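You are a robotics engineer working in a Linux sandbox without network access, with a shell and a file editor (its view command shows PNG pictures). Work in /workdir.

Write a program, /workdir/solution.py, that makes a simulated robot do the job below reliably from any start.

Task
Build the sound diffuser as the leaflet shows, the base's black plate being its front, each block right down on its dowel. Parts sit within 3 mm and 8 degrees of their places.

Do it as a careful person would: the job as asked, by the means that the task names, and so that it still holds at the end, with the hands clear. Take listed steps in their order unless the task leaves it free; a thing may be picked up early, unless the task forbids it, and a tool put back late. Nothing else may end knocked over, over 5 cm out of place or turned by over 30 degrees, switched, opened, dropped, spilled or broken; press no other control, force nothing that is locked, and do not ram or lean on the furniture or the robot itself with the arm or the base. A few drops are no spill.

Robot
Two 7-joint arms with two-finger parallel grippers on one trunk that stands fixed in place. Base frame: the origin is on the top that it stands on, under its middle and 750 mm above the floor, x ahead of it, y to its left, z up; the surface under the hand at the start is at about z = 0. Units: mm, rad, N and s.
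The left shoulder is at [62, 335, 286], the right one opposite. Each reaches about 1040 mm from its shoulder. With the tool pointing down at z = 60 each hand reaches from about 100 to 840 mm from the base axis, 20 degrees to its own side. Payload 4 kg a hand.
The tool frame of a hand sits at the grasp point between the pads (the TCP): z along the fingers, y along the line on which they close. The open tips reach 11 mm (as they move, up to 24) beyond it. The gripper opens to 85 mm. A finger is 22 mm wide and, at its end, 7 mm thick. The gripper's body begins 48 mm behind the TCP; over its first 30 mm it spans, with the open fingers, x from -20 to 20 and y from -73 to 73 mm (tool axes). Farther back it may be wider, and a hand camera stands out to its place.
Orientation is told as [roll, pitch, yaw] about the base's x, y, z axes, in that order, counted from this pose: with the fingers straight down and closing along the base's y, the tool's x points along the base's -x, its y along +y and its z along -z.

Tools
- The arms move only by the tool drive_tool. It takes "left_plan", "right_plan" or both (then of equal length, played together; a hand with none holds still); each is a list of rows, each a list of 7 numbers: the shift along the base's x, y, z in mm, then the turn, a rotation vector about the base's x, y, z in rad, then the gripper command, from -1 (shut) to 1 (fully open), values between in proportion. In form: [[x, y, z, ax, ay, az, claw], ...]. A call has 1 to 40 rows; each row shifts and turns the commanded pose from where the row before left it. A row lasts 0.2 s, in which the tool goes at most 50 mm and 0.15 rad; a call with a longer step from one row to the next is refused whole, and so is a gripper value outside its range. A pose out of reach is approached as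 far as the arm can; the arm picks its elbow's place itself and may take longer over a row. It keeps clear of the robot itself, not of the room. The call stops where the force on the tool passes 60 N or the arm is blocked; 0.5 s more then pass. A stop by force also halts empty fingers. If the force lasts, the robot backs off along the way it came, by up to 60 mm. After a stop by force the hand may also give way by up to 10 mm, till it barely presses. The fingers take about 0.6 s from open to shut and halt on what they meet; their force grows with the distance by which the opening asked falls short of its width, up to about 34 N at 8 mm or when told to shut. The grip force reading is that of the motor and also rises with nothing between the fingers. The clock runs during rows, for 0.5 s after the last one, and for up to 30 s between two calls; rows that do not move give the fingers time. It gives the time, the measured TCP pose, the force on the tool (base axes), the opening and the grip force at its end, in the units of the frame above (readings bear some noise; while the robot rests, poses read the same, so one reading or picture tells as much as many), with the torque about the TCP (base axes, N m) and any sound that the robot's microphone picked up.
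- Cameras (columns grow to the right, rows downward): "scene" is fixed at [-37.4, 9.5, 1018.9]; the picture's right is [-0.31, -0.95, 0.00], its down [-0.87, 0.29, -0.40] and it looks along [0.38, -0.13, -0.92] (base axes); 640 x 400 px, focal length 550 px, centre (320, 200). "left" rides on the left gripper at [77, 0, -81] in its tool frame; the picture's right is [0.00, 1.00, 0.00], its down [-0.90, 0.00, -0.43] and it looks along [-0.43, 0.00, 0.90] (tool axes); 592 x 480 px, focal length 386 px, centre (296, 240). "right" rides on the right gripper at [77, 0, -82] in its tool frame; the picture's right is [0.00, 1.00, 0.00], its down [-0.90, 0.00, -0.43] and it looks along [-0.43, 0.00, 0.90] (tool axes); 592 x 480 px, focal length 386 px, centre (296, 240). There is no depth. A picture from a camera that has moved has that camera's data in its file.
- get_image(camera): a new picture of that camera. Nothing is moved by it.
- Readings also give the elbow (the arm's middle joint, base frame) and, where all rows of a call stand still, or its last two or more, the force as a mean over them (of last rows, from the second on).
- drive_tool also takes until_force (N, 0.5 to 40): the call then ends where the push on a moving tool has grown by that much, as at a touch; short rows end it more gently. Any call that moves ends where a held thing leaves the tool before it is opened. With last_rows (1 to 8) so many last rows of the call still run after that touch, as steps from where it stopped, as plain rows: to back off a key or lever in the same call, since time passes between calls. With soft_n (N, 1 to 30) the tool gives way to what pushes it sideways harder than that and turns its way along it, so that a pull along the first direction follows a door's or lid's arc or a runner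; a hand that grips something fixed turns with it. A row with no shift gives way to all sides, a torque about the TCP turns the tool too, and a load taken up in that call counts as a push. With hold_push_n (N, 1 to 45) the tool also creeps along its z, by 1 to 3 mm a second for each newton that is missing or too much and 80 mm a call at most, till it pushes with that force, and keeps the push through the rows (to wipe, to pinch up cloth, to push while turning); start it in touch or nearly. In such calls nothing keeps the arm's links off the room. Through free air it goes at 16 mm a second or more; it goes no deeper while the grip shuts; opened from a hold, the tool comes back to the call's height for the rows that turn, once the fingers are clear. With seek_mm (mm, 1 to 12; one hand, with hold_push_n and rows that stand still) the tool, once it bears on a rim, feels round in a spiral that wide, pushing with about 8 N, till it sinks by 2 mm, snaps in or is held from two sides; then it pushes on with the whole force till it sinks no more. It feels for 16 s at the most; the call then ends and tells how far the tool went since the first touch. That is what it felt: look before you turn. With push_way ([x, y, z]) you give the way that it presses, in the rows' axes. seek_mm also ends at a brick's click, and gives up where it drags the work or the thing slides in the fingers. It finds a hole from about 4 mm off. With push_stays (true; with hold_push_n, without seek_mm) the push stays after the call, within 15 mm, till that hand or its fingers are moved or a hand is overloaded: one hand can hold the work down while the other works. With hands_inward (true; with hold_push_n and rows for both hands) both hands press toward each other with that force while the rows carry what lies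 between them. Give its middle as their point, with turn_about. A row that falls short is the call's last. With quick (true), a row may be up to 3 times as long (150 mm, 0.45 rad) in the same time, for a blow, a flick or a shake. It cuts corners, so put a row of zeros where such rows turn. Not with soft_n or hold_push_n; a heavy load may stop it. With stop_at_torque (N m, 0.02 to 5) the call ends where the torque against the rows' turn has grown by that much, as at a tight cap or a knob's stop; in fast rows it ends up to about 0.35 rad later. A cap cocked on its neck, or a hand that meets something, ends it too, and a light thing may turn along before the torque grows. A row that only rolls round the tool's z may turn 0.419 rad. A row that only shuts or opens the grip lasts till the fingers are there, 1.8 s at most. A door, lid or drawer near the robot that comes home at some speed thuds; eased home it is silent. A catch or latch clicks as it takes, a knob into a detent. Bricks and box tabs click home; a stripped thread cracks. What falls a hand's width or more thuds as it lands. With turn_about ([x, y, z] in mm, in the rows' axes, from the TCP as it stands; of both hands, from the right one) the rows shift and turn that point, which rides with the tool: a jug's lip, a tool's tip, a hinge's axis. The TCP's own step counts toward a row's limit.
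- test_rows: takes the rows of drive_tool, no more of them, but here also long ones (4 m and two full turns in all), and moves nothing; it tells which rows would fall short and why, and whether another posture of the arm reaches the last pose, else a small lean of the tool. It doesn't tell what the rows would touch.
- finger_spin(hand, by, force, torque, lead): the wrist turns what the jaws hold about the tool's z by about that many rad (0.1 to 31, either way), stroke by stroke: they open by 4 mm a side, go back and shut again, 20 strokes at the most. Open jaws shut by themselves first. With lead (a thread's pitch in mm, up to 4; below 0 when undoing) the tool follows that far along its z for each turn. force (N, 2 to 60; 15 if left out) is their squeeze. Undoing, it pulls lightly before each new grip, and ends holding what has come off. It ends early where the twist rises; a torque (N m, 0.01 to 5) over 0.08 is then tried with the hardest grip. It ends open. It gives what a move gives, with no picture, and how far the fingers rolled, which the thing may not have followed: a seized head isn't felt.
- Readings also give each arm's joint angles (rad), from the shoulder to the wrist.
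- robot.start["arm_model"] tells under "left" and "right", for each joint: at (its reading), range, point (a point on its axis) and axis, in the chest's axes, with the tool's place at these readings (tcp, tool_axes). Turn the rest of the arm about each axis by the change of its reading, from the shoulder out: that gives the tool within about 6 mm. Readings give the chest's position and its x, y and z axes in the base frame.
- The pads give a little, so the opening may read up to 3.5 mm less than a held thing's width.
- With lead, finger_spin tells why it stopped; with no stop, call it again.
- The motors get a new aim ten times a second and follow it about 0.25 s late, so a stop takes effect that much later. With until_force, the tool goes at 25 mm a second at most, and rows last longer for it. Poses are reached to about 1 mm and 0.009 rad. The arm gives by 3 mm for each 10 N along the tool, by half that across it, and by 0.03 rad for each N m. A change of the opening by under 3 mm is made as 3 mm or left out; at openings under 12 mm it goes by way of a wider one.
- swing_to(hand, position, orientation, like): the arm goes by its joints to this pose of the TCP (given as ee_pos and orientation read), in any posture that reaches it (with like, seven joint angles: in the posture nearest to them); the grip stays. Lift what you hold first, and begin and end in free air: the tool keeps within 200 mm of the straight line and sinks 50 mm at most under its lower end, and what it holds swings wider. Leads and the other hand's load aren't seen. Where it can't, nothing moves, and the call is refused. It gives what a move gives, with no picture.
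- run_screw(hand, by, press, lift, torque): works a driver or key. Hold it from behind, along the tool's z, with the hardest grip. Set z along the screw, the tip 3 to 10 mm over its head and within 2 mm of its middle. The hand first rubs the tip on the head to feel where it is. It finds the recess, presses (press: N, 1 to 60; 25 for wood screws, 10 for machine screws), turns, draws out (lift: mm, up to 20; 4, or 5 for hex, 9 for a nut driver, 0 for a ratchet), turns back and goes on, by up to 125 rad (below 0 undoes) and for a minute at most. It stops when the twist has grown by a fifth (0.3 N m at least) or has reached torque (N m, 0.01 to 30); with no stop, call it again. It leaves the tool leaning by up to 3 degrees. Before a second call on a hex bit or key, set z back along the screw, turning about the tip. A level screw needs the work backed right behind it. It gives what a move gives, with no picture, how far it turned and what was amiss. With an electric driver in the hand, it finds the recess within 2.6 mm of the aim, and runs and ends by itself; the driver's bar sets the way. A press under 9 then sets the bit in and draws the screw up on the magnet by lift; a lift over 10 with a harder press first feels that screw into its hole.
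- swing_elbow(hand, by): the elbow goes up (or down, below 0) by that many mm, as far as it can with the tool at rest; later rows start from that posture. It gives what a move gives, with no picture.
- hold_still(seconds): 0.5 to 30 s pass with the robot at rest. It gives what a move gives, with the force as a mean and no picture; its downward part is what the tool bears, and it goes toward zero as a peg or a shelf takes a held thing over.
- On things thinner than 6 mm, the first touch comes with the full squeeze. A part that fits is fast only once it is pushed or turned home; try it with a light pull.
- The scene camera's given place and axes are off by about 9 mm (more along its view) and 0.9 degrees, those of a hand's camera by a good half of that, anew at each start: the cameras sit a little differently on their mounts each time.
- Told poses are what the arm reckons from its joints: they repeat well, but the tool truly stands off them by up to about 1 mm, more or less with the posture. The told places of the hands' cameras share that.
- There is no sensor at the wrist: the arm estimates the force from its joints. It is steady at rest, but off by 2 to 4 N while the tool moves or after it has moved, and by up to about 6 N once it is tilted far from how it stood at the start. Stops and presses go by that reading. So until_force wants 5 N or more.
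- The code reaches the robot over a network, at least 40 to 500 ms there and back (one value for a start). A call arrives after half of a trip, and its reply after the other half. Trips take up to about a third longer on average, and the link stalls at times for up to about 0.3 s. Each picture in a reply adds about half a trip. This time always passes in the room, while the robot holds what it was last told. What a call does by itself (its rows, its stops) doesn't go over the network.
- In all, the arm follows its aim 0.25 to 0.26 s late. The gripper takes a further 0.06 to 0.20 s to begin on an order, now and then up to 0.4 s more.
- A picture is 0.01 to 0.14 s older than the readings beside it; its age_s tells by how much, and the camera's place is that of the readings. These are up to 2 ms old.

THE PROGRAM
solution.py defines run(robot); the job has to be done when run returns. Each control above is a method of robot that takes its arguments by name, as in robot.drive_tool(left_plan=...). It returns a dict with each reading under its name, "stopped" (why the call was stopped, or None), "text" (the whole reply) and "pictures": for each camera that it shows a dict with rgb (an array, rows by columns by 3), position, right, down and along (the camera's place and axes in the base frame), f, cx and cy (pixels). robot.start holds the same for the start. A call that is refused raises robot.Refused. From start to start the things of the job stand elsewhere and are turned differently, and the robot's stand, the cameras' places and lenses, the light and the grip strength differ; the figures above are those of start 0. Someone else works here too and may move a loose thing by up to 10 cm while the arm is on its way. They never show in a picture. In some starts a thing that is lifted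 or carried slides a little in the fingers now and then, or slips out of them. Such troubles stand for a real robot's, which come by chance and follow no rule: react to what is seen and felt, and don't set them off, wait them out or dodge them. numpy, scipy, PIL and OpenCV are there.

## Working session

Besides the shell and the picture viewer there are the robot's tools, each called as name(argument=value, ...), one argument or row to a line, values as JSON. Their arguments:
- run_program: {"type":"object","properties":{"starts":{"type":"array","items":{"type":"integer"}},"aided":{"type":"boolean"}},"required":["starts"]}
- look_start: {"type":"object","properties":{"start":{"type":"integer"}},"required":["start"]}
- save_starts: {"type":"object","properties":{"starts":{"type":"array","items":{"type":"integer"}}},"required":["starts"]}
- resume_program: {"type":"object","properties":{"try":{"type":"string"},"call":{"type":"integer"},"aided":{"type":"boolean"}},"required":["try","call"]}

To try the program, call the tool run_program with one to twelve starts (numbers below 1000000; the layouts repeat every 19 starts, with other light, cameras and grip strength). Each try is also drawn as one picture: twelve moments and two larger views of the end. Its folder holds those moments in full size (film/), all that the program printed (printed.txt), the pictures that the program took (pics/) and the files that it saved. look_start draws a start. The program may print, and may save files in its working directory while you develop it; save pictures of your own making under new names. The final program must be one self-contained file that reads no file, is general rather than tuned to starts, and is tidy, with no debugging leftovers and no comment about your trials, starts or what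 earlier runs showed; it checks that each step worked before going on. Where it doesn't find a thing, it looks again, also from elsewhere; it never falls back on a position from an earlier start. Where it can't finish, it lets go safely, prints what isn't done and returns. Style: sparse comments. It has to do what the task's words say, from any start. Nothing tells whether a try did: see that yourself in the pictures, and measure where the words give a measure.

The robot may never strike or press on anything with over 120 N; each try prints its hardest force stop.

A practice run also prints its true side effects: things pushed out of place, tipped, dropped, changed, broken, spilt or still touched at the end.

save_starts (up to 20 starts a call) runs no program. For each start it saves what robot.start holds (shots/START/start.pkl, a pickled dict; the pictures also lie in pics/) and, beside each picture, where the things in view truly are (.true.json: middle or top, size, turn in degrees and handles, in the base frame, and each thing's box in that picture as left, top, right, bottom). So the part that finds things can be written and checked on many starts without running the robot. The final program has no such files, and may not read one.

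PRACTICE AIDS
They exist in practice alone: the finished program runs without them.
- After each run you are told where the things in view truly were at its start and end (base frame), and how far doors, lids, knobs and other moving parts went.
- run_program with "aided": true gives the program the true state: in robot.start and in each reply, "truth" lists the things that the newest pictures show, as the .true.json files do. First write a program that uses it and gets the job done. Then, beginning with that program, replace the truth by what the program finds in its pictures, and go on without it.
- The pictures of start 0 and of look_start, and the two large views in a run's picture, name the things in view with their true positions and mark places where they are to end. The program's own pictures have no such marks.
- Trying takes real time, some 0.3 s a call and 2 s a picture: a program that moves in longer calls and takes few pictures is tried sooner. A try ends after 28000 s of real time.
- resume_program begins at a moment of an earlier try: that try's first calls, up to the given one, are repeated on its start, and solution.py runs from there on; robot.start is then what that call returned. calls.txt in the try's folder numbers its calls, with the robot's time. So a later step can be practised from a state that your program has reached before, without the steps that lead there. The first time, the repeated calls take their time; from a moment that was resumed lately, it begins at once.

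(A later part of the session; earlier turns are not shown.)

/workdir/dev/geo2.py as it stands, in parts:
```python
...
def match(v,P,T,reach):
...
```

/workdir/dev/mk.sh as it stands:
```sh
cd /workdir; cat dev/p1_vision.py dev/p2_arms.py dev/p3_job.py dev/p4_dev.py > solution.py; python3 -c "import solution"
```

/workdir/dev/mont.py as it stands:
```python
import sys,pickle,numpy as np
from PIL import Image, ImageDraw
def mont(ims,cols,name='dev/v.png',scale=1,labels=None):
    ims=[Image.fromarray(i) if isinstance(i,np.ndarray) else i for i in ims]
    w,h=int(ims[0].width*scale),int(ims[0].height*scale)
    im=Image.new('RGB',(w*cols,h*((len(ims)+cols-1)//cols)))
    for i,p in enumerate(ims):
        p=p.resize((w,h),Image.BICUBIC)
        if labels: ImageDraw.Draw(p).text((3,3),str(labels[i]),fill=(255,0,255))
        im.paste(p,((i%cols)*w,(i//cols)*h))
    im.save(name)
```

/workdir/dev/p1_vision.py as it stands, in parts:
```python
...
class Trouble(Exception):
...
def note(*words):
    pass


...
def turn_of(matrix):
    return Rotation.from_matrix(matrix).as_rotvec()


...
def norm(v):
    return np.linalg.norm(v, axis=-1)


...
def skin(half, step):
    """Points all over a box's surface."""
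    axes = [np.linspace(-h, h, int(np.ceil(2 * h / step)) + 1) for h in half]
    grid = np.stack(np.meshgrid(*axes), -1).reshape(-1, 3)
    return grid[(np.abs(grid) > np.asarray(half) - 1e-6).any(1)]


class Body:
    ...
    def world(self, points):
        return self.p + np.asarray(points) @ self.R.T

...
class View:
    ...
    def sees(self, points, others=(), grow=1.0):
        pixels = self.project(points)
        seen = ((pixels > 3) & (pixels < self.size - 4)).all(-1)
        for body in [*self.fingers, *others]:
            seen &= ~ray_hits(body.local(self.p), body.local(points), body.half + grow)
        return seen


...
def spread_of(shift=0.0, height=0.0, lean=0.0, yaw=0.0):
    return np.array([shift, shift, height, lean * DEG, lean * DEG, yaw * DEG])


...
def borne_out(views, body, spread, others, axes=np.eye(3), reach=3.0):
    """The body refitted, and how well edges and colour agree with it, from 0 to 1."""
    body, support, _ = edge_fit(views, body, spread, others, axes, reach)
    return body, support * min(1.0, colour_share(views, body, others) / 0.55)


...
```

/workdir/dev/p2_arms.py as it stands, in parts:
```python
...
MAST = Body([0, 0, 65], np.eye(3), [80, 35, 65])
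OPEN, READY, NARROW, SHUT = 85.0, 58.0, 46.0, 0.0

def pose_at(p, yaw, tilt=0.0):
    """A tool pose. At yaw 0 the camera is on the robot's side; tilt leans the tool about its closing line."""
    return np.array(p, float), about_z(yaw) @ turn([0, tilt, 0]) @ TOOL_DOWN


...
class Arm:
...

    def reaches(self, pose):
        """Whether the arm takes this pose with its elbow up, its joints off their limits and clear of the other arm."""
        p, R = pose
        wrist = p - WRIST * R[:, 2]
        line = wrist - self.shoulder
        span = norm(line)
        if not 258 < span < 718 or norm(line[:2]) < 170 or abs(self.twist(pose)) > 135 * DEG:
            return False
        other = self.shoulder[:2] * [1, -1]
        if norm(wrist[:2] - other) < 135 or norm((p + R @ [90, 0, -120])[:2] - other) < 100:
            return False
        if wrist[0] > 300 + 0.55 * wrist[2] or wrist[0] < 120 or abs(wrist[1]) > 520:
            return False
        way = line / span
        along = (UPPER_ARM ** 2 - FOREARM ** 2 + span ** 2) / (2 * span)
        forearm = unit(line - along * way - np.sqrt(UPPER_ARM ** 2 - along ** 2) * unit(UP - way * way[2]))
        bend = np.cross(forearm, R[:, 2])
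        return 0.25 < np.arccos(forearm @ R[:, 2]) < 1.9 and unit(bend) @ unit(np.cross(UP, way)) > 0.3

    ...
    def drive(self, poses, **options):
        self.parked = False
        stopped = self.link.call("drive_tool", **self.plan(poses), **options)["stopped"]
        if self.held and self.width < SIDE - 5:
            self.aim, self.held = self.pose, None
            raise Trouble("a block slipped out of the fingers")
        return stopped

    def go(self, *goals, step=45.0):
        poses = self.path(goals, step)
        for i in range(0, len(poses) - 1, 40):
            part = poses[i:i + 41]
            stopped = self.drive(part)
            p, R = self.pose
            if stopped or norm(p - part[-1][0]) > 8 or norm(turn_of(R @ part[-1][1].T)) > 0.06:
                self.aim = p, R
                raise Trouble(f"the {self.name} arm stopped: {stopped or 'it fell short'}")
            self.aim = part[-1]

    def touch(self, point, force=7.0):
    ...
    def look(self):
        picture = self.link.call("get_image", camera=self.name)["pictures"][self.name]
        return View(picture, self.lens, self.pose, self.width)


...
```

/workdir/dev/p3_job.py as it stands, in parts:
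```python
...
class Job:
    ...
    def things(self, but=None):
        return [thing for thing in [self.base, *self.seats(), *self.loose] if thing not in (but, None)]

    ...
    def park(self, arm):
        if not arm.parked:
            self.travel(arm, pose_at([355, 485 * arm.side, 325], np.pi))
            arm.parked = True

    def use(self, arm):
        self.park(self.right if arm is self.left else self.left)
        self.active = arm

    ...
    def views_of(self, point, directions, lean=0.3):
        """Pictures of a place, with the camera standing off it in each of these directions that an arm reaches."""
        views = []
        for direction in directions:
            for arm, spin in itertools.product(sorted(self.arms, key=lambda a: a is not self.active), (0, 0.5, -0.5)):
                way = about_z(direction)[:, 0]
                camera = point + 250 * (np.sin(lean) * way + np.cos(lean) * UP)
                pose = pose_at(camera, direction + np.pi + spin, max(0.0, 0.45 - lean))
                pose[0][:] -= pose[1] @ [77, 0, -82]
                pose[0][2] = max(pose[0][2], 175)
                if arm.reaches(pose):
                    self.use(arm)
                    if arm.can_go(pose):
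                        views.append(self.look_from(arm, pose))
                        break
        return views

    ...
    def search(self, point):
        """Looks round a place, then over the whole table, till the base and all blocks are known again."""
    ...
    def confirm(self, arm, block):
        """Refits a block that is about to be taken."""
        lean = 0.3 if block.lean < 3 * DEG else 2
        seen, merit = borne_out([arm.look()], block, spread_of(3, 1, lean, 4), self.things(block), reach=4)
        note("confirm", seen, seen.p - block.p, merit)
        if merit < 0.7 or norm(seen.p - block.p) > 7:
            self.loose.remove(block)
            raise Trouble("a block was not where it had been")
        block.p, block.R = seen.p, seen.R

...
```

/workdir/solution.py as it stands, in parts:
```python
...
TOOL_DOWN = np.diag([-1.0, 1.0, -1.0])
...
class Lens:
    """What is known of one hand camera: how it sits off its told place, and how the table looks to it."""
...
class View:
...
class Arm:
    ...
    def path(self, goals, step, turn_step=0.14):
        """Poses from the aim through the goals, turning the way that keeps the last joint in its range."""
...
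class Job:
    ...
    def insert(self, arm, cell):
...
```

run_program(
  starts=[2,5],
  aided=true,
)

```text
start 2: the program ran to its end; ended at 295 s after 219 calls; force stops 0; side effects: none; picture: runs/010_start2/film.png
truly, at the start (base frame, mm): diffuser base middle [280.0, -115.0, 21.0], turned -90.0 degrees; yellow block middle [239.0, 245.0, 32.0], turned -88.0 degrees; blue block middle [381.0, 245.0, 56.0], turned -90.0 degrees; white block middle [234.0, -295.0, 20.0], turned -87.0 degrees; red block middle [310.0, 245.0, 44.0], turned -87.0 degrees; white block middle [239.0, 173.0, 20.0], turned -89.0 degrees; red block middle [305.0, -289.0, 44.0], turned -86.0 degrees; blue block middle [376.0, -282.0, 56.0], turned -88.0 degrees; yellow block middle [241.0, -367.0, 32.0], turned -83.0 degrees; blue block middle [381.0, 173.0, 56.0], turned -90.0 degrees; yellow block middle [312.0, -360.0, 32.0], turned -87.0 degrees; red block middle [310.0, 173.0, 44.0], turned -87.0 degrees; white block middle [382.0, -354.0, 20.0], turned -84.0 degrees; leaflet middle [569.0, -88.0, 133.0], turned -95.0 degrees; purple lead middle [334.0, -541.0, 4.0]; orange lead middle [334.0, -601.0, 4.0]
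truly, at the end (base frame, mm): diffuser base middle [280.0, -115.0, 21.0], turned -90.0 degrees; white block middle [241.0, -135.0, 44.0], turned -180.0 degrees; red block middle [241.0, -175.0, 68.0], turned -90.0 degrees; white block middle [281.0, -55.0, 44.0], turned -89.0 degrees; yellow block middle [321.0, -95.0, 56.0], turned -90.0 degrees; blue block middle [320.0, -55.0, 80.0], turned -89.0 degrees; yellow block middle [281.0, -175.0, 56.0], turned 0.0 degrees; white block middle [321.0, -175.0, 44.0], turned 0.0 degrees; white lead middle [335.0, -481.0, 4.0]; yellow lead middle [334.0, 449.0, 4.0]; purple lead middle [334.0, -541.0, 4.0]; yellow plug middle [242.0, 469.0, 7.0], turned -90.0 degrees; white plug middle [242.0, -501.0, 7.0], turned -90.0 degrees; blue lead middle [334.0, 389.0, 4.0]; white plug middle [242.0, -461.0, 7.0], turned -90.0 degrees; purple plug middle [242.0, -521.0, 7.0], turned -90.0 degrees

start 5: the program ran to its end; ended at 235 s after 146 calls; force stops 0; side effects: none; picture: runs/010_start5/film.png
truly, at the start (base frame, mm): diffuser base middle [204.0, -119.0, 21.0], turned -89.0 degrees; yellow block middle [189.0, 245.0, 32.0], turned -88.0 degrees; blue block middle [331.0, 245.0, 56.0], turned -90.0 degrees; white block middle [174.0, -295.0, 20.0], turned -86.0 degrees; red block middle [260.0, 245.0, 44.0], turned -87.0 degrees; white block middle [189.0, 173.0, 20.0], turned -89.0 degrees; red block middle [244.0, -287.0, 44.0], turned -85.0 degrees; blue block middle [315.0, -279.0, 56.0], turned -87.0 degrees; yellow block middle [182.0, -366.0, 32.0], turned -82.0 degrees; blue block middle [331.0, 173.0, 56.0], turned -90.0 degrees; yellow block middle [252.0, -359.0, 32.0],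 turned -86.0 degrees; red block middle [260.0, 173.0, 44.0], turned -87.0 degrees; white block middle [323.0, -351.0, 20.0], turned -83.0 degrees; leaflet middle [527.0, -109.0, 133.0], turned -98.0 degrees; white lead middle [285.0, -481.0, 4.0]; purple lead middle [284.0, -541.0, 4.0]
truly, at the end (base frame, mm): diffuser base middle [204.0, -119.0, 21.0], turned -89.0 degrees; yellow block middle [189.0, 245.0, 32.0], turned -88.0 degrees; white block middle [174.0, -295.0, 20.0], turned -86.0 degrees; white block middle [204.0, -59.0, 44.0], turned -90.0 degrees; red block middle [244.0, -287.0, 44.0], turned -85.0 degrees; blue block middle [315.0, -279.0, 56.0], turned -87.0 degrees; yellow block middle [182.0, -366.0, 32.0], turned -82.0 degrees; blue block middle [331.0, 173.0, 56.0], turned -90.0 degrees; yellow block middle [252.0, -359.0, 32.0], turned -86.0 degrees; red block middle [260.0, 173.0, 44.0], turned -87.0 degrees; white block middle [245.0, -179.0, 44.0], turned 1.0 degrees; grey block tray middle [248.0, -323.0, 6.0], turned -84.0 degrees; white plug middle [192.0, -461.0, 7.0], turned -90.0 degrees; white plug middle [192.0, -501.0, 7.0], turned -90.0 degrees; white lead middle [285.0, -481.0, 4.0]; purple plug middle [192.0, -521.0, 7.0], turned -90.0 degrees
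Not finished: the left arm stopped: it fell short
```

```bash
cd /workdir; grep -v "  cand\|  hole" runs/010_start2/notes.txt | sed -n 15,200p | grep -v "shift\|\] base\|confirm\|gripped" | cut -c1-220 | head -70; echo; grep -v "  cand\|  hole\|enter" runs/010_start5/notes.txt | tail -n 32 | cut -c1-250
```

```text
[33] move right <white [ 382.5 -352.7   21.4] yaw -83.4 lean 0.1 err [0.5 1.3 1.4] 0.6 t0> to [ 320.84 -174.09   44.  ] cost 2.61 96.58 -179.82 0.12 0.05 58.00 False
[41] sight [0.1  0.56 0.6 ] [ 0.02 -0.52 -0.04] 1.00 <white [ 320.5 -173.5   70. ] yaw 0.3 lean 0.7 err [-0.5  0.5  0. ] 0.3 t0>
[43] lowered (0, 3) True 1.01 [-2.8 -0.8  1. ]
[46] seated (0, 3) [-0.11 -0.19  0.03] -0.34 1.00
[47] move right <white [239.8 173.   21.6] yaw -88.6 lean 0.0 err [ 0.8 -0.   1.6] 0.4 t0> to [280.59 -54.4   44.  ] cost 2.81 -178.64 -179.86 0.03 0.01 58.00 False
[55] sight [-0.08 -0.1   0.57] [ 0.03 -0.32 -0.05] 1.00 <white [280.4 -54.8  69.4] yaw -90.1 lean 0.6 err [-0.6  0.2  0.4] -0.1 t0>
[57] lowered (1, 0) True 0.04 [-0.4  0.  -0.5]
[60] seated (1, 0) [0.49 0.41 0.69] -0.10 1.00
[62] move left <white [ 234.8 -294.5   22.1] yaw -87.1 lean 0.1 err [0.8 0.5 2.1] -0.1 t0> to [ 240.46 -134.56   44.  ] cost 4.71 -177.13 90.19 0.09 0.04 58.00 False
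[70] sight [-1.57 -0.42  0.47] [ 0.   -0.33 -0.03] 1.00 <white [ 240.1 -132.9   69. ] yaw -179.4 lean 0.5 err [0.1 0.1 0. ] 0.6 t0>
[72] sight [ 0.07 -0.13 -0.25] [-0.02 -0.11 -0.06] 0.96 <white [ 241.7 -134.6   66. ] yaw -179.9 lean 0.1 err [0.7 0.4 1. ] 0.1 t1>
[74] lowered (2, 2) True 0.10 [ 1.6 -0.4  2.8]
[77] seated (2, 2) [0.1  0.22 0.33] 0.25 0.97
[78] move left <yellow [ 241.1 -366.6   32.3] yaw 96.7 lean 0.2 err [0.1 0.4 0.3] -0.3 t0> to [321.5  -94.67  56.  ] cost 5.02 96.70 90.08 7.00 6.81 58.00 False
[86] sight [-0.32 -0.46 -0.11] [-0.09 -0.33 -0.01] 1.00 <yellow [320.9 -93.7 100.3] yaw 89.8 lean 0.3 err [0.9 0.3 0.3] -0.2 t0>
[88] sight [ 0.2   0.14 -0.37] [-0.02  0.02  0.  ] 1.00 <yellow [321.7 -95.2  96.5] yaw 90.4 lean 0.3 err [0.7 0.8 0.5] 0.4 t1>
[90] lowered (0, 1) True -0.00 [0.4 0.5 2.6]
[93] seated (0, 1) [ 0.05 -0.06  0.74] 0.06 1.00
[95] move right <yellow [ 311.9 -359.7   32.3] yaw -176.4 lean 0.1 err [-0.1  0.3  0.3] 0.6 t0> to [ 281.58 -174.7    56.  ] cost 4.65 93.56 -179.79 0.02 0.09 58.00 False
[103] sight [ 0.72  0.48 -0.19] [ 0.12 -0.33 -0.08] 0.98 <yellow [ 282.5 -175.6   99.1] yaw -89.4 lean 0.3 err [-0.5  0.4  0.1] -0.4 t0>
[105] sight [-0.29 -0.71  0.41] [ 0.05  0.   -0.1 ] 0.98 <yellow [ 280.7 -174.1   96.9] yaw -90.1 lean 0.4 err [-0.3  0.9 -0.1] -0.1 t1>
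[107] lowered (1, 3) True 0.05 [-1.7 -0.1 -0.3]
[110] seated (1, 3) [ 0.19 -0.16  0.46] 0.78 1.00
[111] move right <yellow [239.6 245.3  32.6] yaw 2.1 lean 0.1 err [0.6 0.3 0.6] 0.1 t0> to [240.61 -54.19  56.  ] cost 3.24 -177.90 -179.84 0.02 0.08 58.00 False
[119] sight [-0.94 -0.09  0.32] [-0.11 -0.38  0.1 ] 1.00 <yellow [240.1 -54.7  98.6] yaw -0.1 lean 0.4 err [-0.9  0.3  0.6] 0.9 t0>
[121] lowered (2, 0) True -0.60 [-1.   0.3  0.6]
[124] seated (2, 0) [-0.15 -0.26  0.05] -0.57 0.97
[125] move right <red [ 305.2 -287.9   45.7] yaw 94.1 lean 0.2 err [0.2 1.1 1.7] 0.1 t0> to [ 320.56 -134.01   68.  ] cost 1.75 -175.92 -179.86 0.18 0.04 58.00 False
[133] sight [-0.23 -0.1   0.67] [0.17 0.47 0.01] 0.96 <red [ 321.1 -135.   134.7] yaw 90.6 lean 0.8 err [-0.9  1.  -0.3] 0.6 t1>
[135] sight [-0.02 -0.07  0.2 ] [0.08 0.02 0.02] 0.98 <red [ 319.7 -133.5  131.1] yaw 90.0 lean 0.2 err [-0.3  0.5 -0.9] 0.0 t0>
[137] sight [0.05 0.27 0.15] [0.01 0.09 0.03] 0.98 <red [ 320.6 -134.3  128.9] yaw 90.0 lean 0.2 err [-0.4  0.7 -0.1] -0.0 t0>
[139] lowered (0, 2) True -1.26 [-2.6 -0.3  0.1]
[142] seated (0, 2) [0.59 0.24 0.33] -0.18 0.95
[143] move right <red [310.7 173.2  45. ] yaw -176.8 lean 0.1 err [0.7 0.2 1. ] 0.2 t0> to [280.56 -94.2   68.  ] cost 2.83 -176.85 -179.83 0.03 0.10 58.00 False
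[151] sight [-0.08 -0.16  0.63] [-0.01  0.33 -0.06] 0.98 <red [280.3 -94.5 159.1] yaw -179.5 lean 0.3 err [-0.7  0.5 -0.9] -0.5 t0>
[153] lowered (1, 1) True -0.69 [-1.  -0.3  0.3]
[156] seated (1, 1) [-0.17  0.17  0.27] -0.00 1.00
[157] move right <red [310.5 245.2  44.9] yaw 2.9 lean 0.1 err [0.5 0.2 0.9] -0.1 t0> to [ 241.02 -174.42   68.  ] cost 3.60 -177.10 -179.82 0.03 0.04 58.00 False
[165] sight [-0.76  0.11  0.93] [ 0.04  0.06 -0.01] 0.98 <red [ 240.5 -174.3  134.2] yaw 0.4 lean 0.3 err [-0.5  0.7 -0.8] 0.4 t0>
[167] lowered (2, 3) True -1.40 [ 0.1 -0.3  1.6]
[170] seated (2, 3) [-0.06  0.18  0.02] -0.32 1.00
[171] move right <blue [381.8 173.5  56.4] yaw 0.4 lean 0.1 err [0.8 0.5 0.4] 0.4 t0> to [320.7  -54.42  80.  ] cost 2.34 -89.57 -89.82 0.04 0.11 58.00 False
[179] sight [0.37 0.33 0.11] [ 0.08  0.11 -0.07] 0.99 <blue [321.  -55.1 172. ] yaw 0.5 lean 0.1 err [ 0.  -0.1 -0. ] -0.5 t0>
[181] sight [-0.17 -0.18  0.13] [ 0.01  0.02 -0.04] 0.99 <blue [320.3 -54.  168.8] yaw 0.6 lean 0.1 err [-0.7  0.  -0.2] -0.4 t0>
[183] lowered (0, 0) True -0.34 [-0.7  0.  -0.6]
[186] seated (0, 0) [-0.05 -0.36  0.  ] 0.19 0.93
[187] move right <blue [ 375.9 -281.3   56.9] yaw -176.8 lean 0.2 err [-0.1  0.7  0.9] 1.2 t0> to [ 280.59 -134.21   80.  ] cost 1.97 -176.77 -179.78 0.20 0.05 58.00 False
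[195] sight [ 0.01 -0.19  0.11] [0.2  0.03 0.02] 0.97 <blue [ 279.5 -134.8  171. ] yaw -179.9 lean 0.3 err [-0.5  0.2  0. ] 0.1 t0>
[197] sight [-0.04  0.18  0.1 ] [ 0.07 -0.11  0.04] 0.96 <blue [ 281.8 -134.1  168.2] yaw -180.0 lean 0.3 err [-0.2  0.9  0.2] 0.0 t0>
[199] lowered (1, 2) True -0.80 [-1.6  0.4  2. ]
[202] seated (1, 2) [0.02 0.07 0.6 ] -0.27 0.97
[203] move right <blue [381.5 245.2  56.8] yaw 89.3 lean 0.0 err [0.5 0.2 0.8] -0.7 t0> to [240.96 -94.31  80.  ] cost 2.83 -90.66 -89.84 0.02 0.02 58.00 False
[211] sight [ 0.11  0.   -0.  ] [ 0.46 -0.11  0.07] 1.00 <blue [241.9 -94.5 196.2] yaw 90.3 lean 0.5 err [-0.1  0.5  0.2] 0.3 t0>
[213] sight [-0.13  0.17 -0.23] [0.04 0.1  0.04] 0.99 <blue [240.3 -94.6 194.1] yaw 90.4 lean 0.2 err [0.3 0.4 0.1] 0.4 t0>
[215] lowered (2, 1) True 1.32 [-2.1  0.3  0.9]
[218] seated (2, 1) [0.28 0.64 1.42] 0.34 1.00

[71] TROUBLE a block was not where it had been
[79] STOP drive_tool stopped in row 19 (left hand): the arm was blocked (arm near the other arm); the commanded pose is now the measured one [[185.50 -260.30 182.10]] 
[79] TROUBLE the left arm stopped: stopped in row 19 (left hand): the arm was blocked (arm near the other arm); the commanded pose is now the measured one
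[91] track base <wood [ 205.  -119.8   17.5] yaw 0.5 lean 0.0 err [ 0.2 -0.8  0.5] -0.5 t0> 0.98
[92] move left <white [ 173.9 -295.4   20.7] yaw 4.4 lean 0.2 err [-0.1 -0.4  0.7] 0.4 t0> to [ 165.18 -140.13   44.  ] cost 5.20 -175.63 90.49 7.00 6.90 46.00 True
[94] confirm <white [ 174.4 -295.4   21. ] yaw 4.2 lean 0.2 err [ 0.4 -0.4  1. ] 0.2 t0> [0.59 0.   0.29] 0.97
[97] confirm <white [ 174.5 -295.6   21. ] yaw 4.3 lean 0.2 err [ 0.5 -0.6  1. ] 0.3 t0> [ 0.01 -0.17 -0.07] 0.17
[97] TROUBLE a block was not where it had been
[106] track base <wood [ 204.7 -119.7   17.2] yaw 0.5 lean 0.0 err [-0.1 -0.7  0.2] -0.5 t0> 1.00
[107] no go left hand would fall short: row 1, 2, 3, 4, 5, 6, 7, 8 (row 1: the arm would meet the other arm; short by 5.0 mm and 0.384 rad; another posture of the arm reaches the last pose)
[108] no go left hand would fall short: row 1, 2, 3, 4, 5, 6, 7 (row 1: the arm would meet the other arm; short by 5.0 mm and 0.384 rad; another posture of the arm reaches the last pose)
[109] no go left hand would fall short: row 1, 2, 3, 4, 5, 6, 7, 8, 9 (row 1: the arm would meet the other arm; short by 5.0 mm and 0.384 rad; another posture of the arm reaches the last pose)
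[110] no go left hand would fall short: row 1, 2, 3, 4, 5, 6, 7 (row 1: the arm would meet the other arm; short by 4.0 mm and 0.384 rad; another posture of the arm reaches the last pose)
[111] no go left hand would fall short: row 1, 2, 3, 4, 5, 6 (row 1: the arm would meet the other arm; short by 4.0 mm and 0.384 rad; another posture of the arm reaches the last pose)
[112] no go left hand would fall short: row 1, 2, 3, 4, 5, 6, 7 (row 1: the arm would meet the other arm; short by 1.0 mm and 0.105 rad; another posture of the arm reaches the last pose)
[113] no go left hand would fall short: row 1, 2, 3, 4, 5, 6, 7 (row 1: the arm would meet the other arm; short by 6.0 mm and 0.384 rad; another posture of the arm reaches the last pose)
[114] no go left hand would fall short: row 1, 2, 3, 4, 5, 6 (row 1: the arm would meet the other arm; short by 1.0 mm and 0.105 rad; another posture of the arm reaches the last pose)
[115] no go left hand would fall short: row 1, 2, 3, 4, 5, 6, 7 (row 1: the arm would meet the other arm; short by 6.0 mm and 0.384 rad; another posture of the arm reaches the last pose)
[116] no go left hand would fall short: row 1, 2, 3, 4, 5, 6, 7 (row 1: the arm would meet the other arm; short by 4.0 mm and 0.384 rad; another posture of the arm reaches the last pose)
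[117] no go left hand would fall short: row 1, 2, 3, 4, 5, 6, 7, 8 (row 1: the arm would meet the other arm; short by 6.0 mm and 0.384 rad; another posture of the arm reaches the last pose)
[118] move left <white [ 174.  -295.4   21.2] yaw 94.9 lean 0.0 err [ 0.  -0.4  1.2] 0.9 t0> to [ 164.88 -140.1    44.  ] cost 10.70 -175.07 90.54 7.00 6.95 58.00 True
[119] TROUBLE the left arm stopped: it fell short
[127] STOP drive_tool stopped in row 19 (left hand): the arm was blocked (arm near the other arm); the commanded pose is now the measured one [[184.20 -293.60 177.90]] 
[127] TROUBLE the left arm stopped: stopped in row 19 (left hand): the arm was blocked (arm near the other arm); the commanded pose is now the measured one
[139] track base <wood [ 204.8 -119.8   17.8] yaw 0.5 lean 0.0 err [ 0.  -0.8  0.8] -0.5 t0> 1.00
[140] no go left hand would fall short: row 1, 2, 3, 4, 5, 6, 7 (row 1: the arm would meet the other arm; short by 1.0 mm and 0.105 rad; another posture of the arm reaches the last pose)
[141] no go left hand would fall short: row 1, 2, 3, 4, 5, 6, 7 (row 1: the arm would meet the other arm; short by 1.0 mm and 0.105 rad; another posture of the arm reaches the last pose)
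[142] no go left hand would fall short: row 1, 2, 3, 4, 5, 6, 7, 8 (row 1: the arm would meet the other arm; short by 1.0 mm and 0.105 rad; another posture of the arm reaches the last pose)
[143] no go left hand would fall short: row 1, 2, 3, 4, 5, 6, 7 (row 1: the arm would meet the other arm; short by 1.0 mm and 0.087 rad; another posture of the arm reaches the last pose)
[144] no go left hand would fall short: row 1, 2, 3, 4, 5, 6 (row 1: the arm would meet the other arm; short by 1.0 mm and 0.087 rad; another posture of the arm reaches the last pose)
[145] move left <white [ 174.  -295.4   21.2] yaw 94.9 lean 0.0 err [ 0.  -0.4  1.2] 0.9 t0> to [ 165.02 -140.21   44.  ] cost 8.20 -175.07 90.53 7.00 6.95 46.00 True
[146] TROUBLE the left arm stopped: it fell short
```

```bash
cd /workdir && cat > dev/shade.py <<'E'
import sys,pickle; sys.path.insert(0,'dev'); sys.path.insert(0,'.')
from mont import mont
from solution import *
def tool(r,h): return np.array(r[h+'_ee_pos']), Rotation.from_euler('xyz', r[h+'_orientation']).as_matrix() @ TOOL_DOWN
_C={}
def views(run,idx):
    if run not in _C: _C[run]=pickle.load(open(f'runs/{run}/log.pkl','rb'))
    st,L=_C[run]; lens={'left':Lens(),'right':Lens()}; last=st; out={}
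    for i,(n,k,r) in enumerate(L):
        if n=='drive_tool': last=r
        if n=='get_image':
            h=k['camera']
            if i in idx or lens[h].table is None:
                v=View(r['pictures'][h],lens[h],tool(last,h),last[h+'_gripper_width']); v.rgb=r['pictures'][h]['rgb']; v.truth=r.get('truth'); out[i]=v
    return [out[i] for i in idx]
COL={'red':(255,0,0),'blue':(0,80,255),'yellow':(255,220,0),'wood':(140,80,20),'white':(255,255,255)}
def paint(v): return np.clip(sum(v.shade[c][...,None]*np.array(COL[c]) for c in COL)*v.free[...,None]+(~v.free)[...,None]*np.array([0,60,0]),0,255).astype(np.uint8)
if __name__=='__main__':
    ims=[];lab=[]
    for a in sys.argv[1:]:
        run,idx=a.split(':'); idx=[int(i) for i in idx.split(',')]
        for i,v in zip(idx,views(run,idx)): ims+=[v.rgb,paint(v)]; lab+=[f'{run} {i}','']
    mont(ims,4,scale=0.65,labels=lab)
E
python3 dev/shade.py 010_start5:93,96 010_start2:38,40,45,54; grep -h confirm runs/010_start[25]/notes.txt | awk '{print $3,$NF}' | paste -sd' '
```

```text
<white 0.98 <white 0.98 <white 1.00 <white 1.00 <white 0.98 <white 1.00 <yellow 1.00 <yellow 1.00 <yellow 0.98 <yellow 1.00 <yellow 1.00 <yellow 1.00 <red 1.00 <red 1.00 <red 0.96 <red 0.96 <red 1.00 <red 0.96 <blue 1.00 <blue 0.99 <blue 1.00 <blue 0.99 <blue 0.95 <blue 0.97 <white 1.00 <white 1.00 <white 0.96 <white 0.86 <white 0.97 <white 0.17 <white 0.97 <white 0.17Traceback (most recent call last):
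  File "/workdir/dev/shade.py", line 22, in <module>
    for i,v in zip(idx,views(run,idx)): ims+=[v.rgb,paint(v)]; lab+=[f'{run} {i}','']
                       ~~~~~^^^^^^^^^
  File "/workdir/dev/shade.py", line 15, in views
    return [out[i] for i in idx]
            ~~~^^^
KeyError: 38
```

View /workdir/dev/v.png

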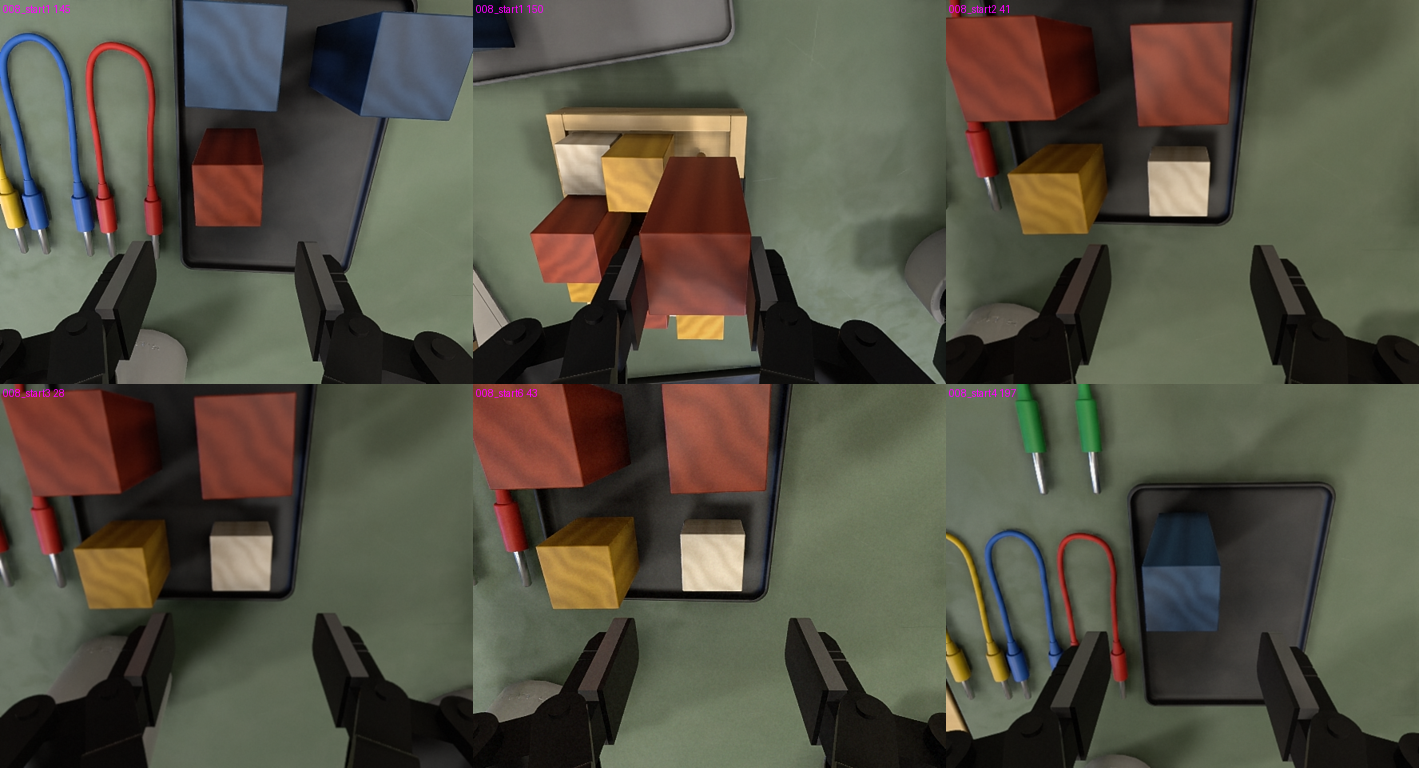

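```bash
cd /workdir && python3 - <<'E'
s=open('dev/shade.py').read()
s=s.replace("last=st; out={}\n","last=st; out={}\n    P=[i for i,l in enumerate(L) if l[0]=='get_image']; idx=[max(p for p in P if p<=i) for i in idx]\n")
open('dev/shade.py','w').write(s)
E
python3 dev/shade.py 010_start5:93,96 010_start2:38,40,45,54
```

```text
(no output)
```

View /workdir/dev/v.png

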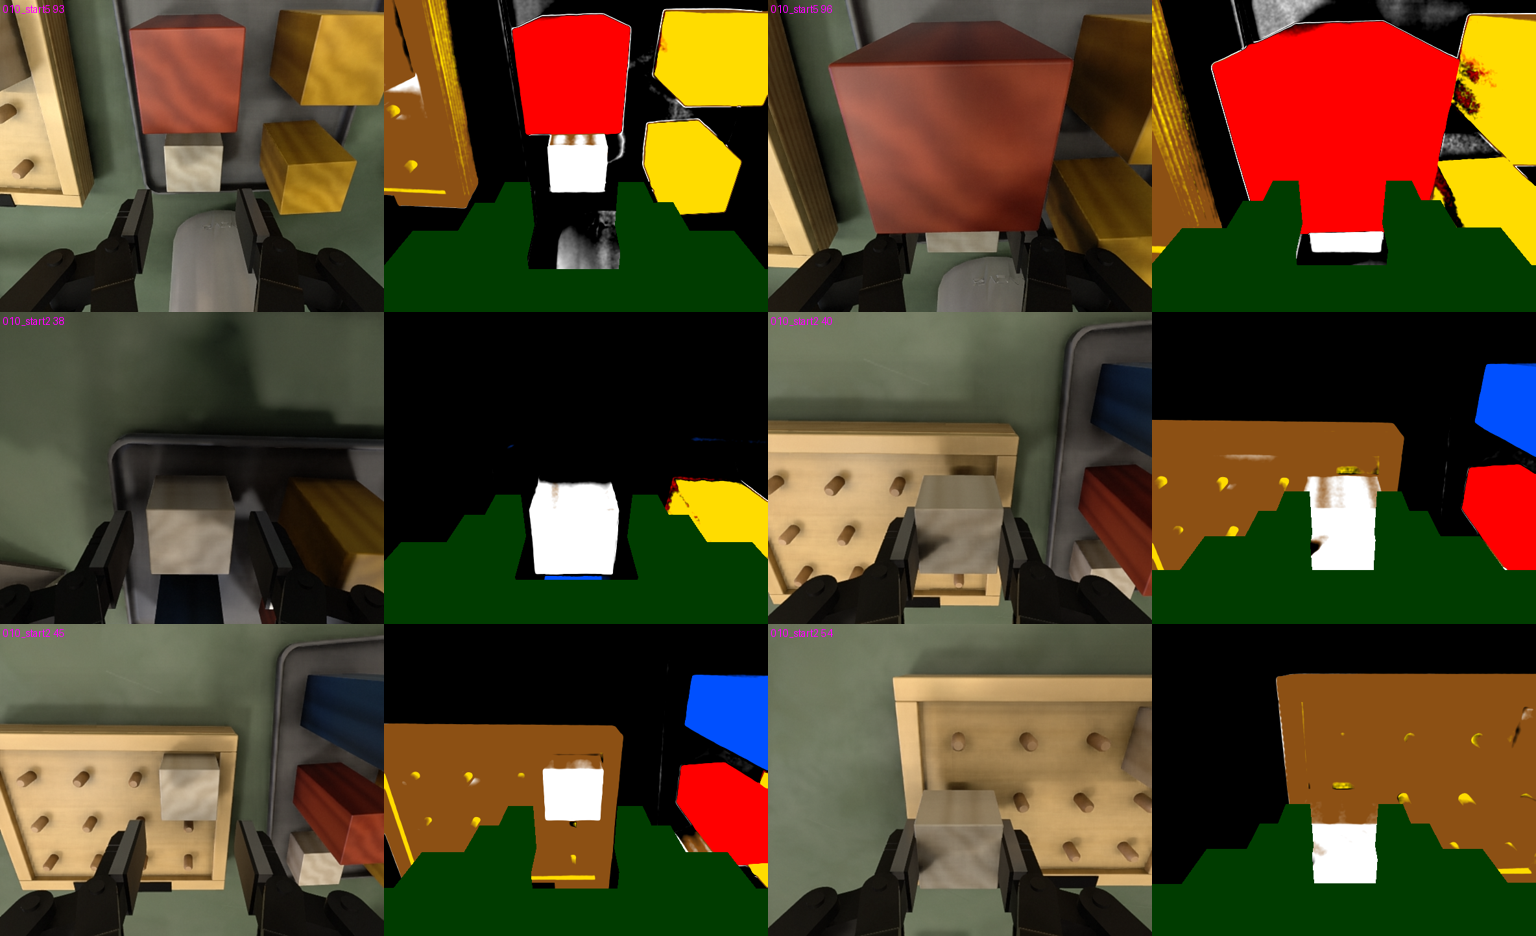

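```bash
cd /workdir && python3 - <<'E'
s=open('dev/p2_arms.py').read()
s=s.replace('''    def reaches(self, pose):''','''    def reaches(self, pose, spare=0.0):''')
s=s.replace('''        other = self.shoulder[:2] * [1, -1]
        if norm(wrist[:2] - other) < 135 or norm((p + R @ [90, 0, -120])[:2] - other) < 100:
            return False
''','''        other = np.array([self.shoulder[:2], PARKING[:2] * [1, self.side]]) * [1, -1]
        if norm(wrist[:2] - other).min() < 135 + spare or norm((p + R @ [90, 0, -120])[:2] - other).min() < 100 + spare:
            return False
''')
s=s.replace("OPEN, READY, NARROW","PARKING = np.array([355.0, 485.0, 325.0])\nOPEN, READY, NARROW")
s=s.replace('''                self.aim = p, R
                raise Trouble(f"the {self.name} arm stopped: {stopped or 'it fell short'}")
            self.aim = part[-1]
''','''                self.back_off(part)
                raise Trouble(f"the {self.name} arm stopped: {stopped or 'it fell short'}")
            self.aim = part[-1]

    def back_off(self, poses):
        """Returns a little along the way on which the arm was stopped."""
        p, R = self.aim = self.pose
        got = np.argmin([norm(q - p) + 200 * norm(turn_of(Q @ R.T)) for q, Q in poses])
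        self.drive(self.path([poses[max(0, got - 3)]], 30.0)[:41])
        self.aim = self.pose
''')
open('dev/p2_arms.py','w').write(s)
s=open('dev/p3_job.py').read()
s=s.replace("pose_at([355, 485 * arm.side, 325], np.pi)","pose_at(PARKING * [1, arm.side, 1], np.pi)")
s=s.replace('''                if arm.reaches(pose):
                    self.use(arm)''','''                if arm.reaches(pose, 60):
                    self.use(arm)''')
s=s.replace('''        seen, merit = borne_out([arm.look()], block, spread_of(3, 1, lean, 4), self.things(block), reach=4)
''','''        view, others = arm.look(), self.things(block)
        if view.sees(block.world(skin(block.half, 10)), others, 3).mean() < 0.4:
            return note("hidden")
        seen, merit = borne_out([view], block, spread_of(3, 1, lean, 4), others, reach=4)
''')
open('dev/p3_job.py','w').write(s)
E
sh dev/mk.sh
cat > dev/sum.py <<'E'
import sys,glob,re
for d in sorted(glob.glob(f'runs/{sys.argv[1]}_start*'),key=lambda d:int(d.split('start')[1])):
    try: T=open(d+'/notes.txt').read().split('\n')
    except FileNotFoundError: print(d,'no notes'); continue
    n=lambda w: sum(1 for l in T if re.search(w,l))
    print('==',d,'seated',n(r'\] seated'),'felt',n(r'\] felt'),'nogo',n('no go'),'hidden',n('hidden'),open(d+'/printed.txt').read()[-200:].strip())
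    for l in T:
        m=re.match(r'\[\d+\] sight \[(.*?)\] \[(.*?)\] (\S+)',l)
        big=m and (max(abs(float(x)) for x in m.group(1).split())>2.5 or max(abs(float(x)) for x in m.group(2).split())>2 or float(m.group(3))<0.8)
        if big or re.search('TROUBLE|STOP|CRASH|Error|gone|set down|base found|felt',l): print('   ',l[:230])
E
```

```text
(no output)
```

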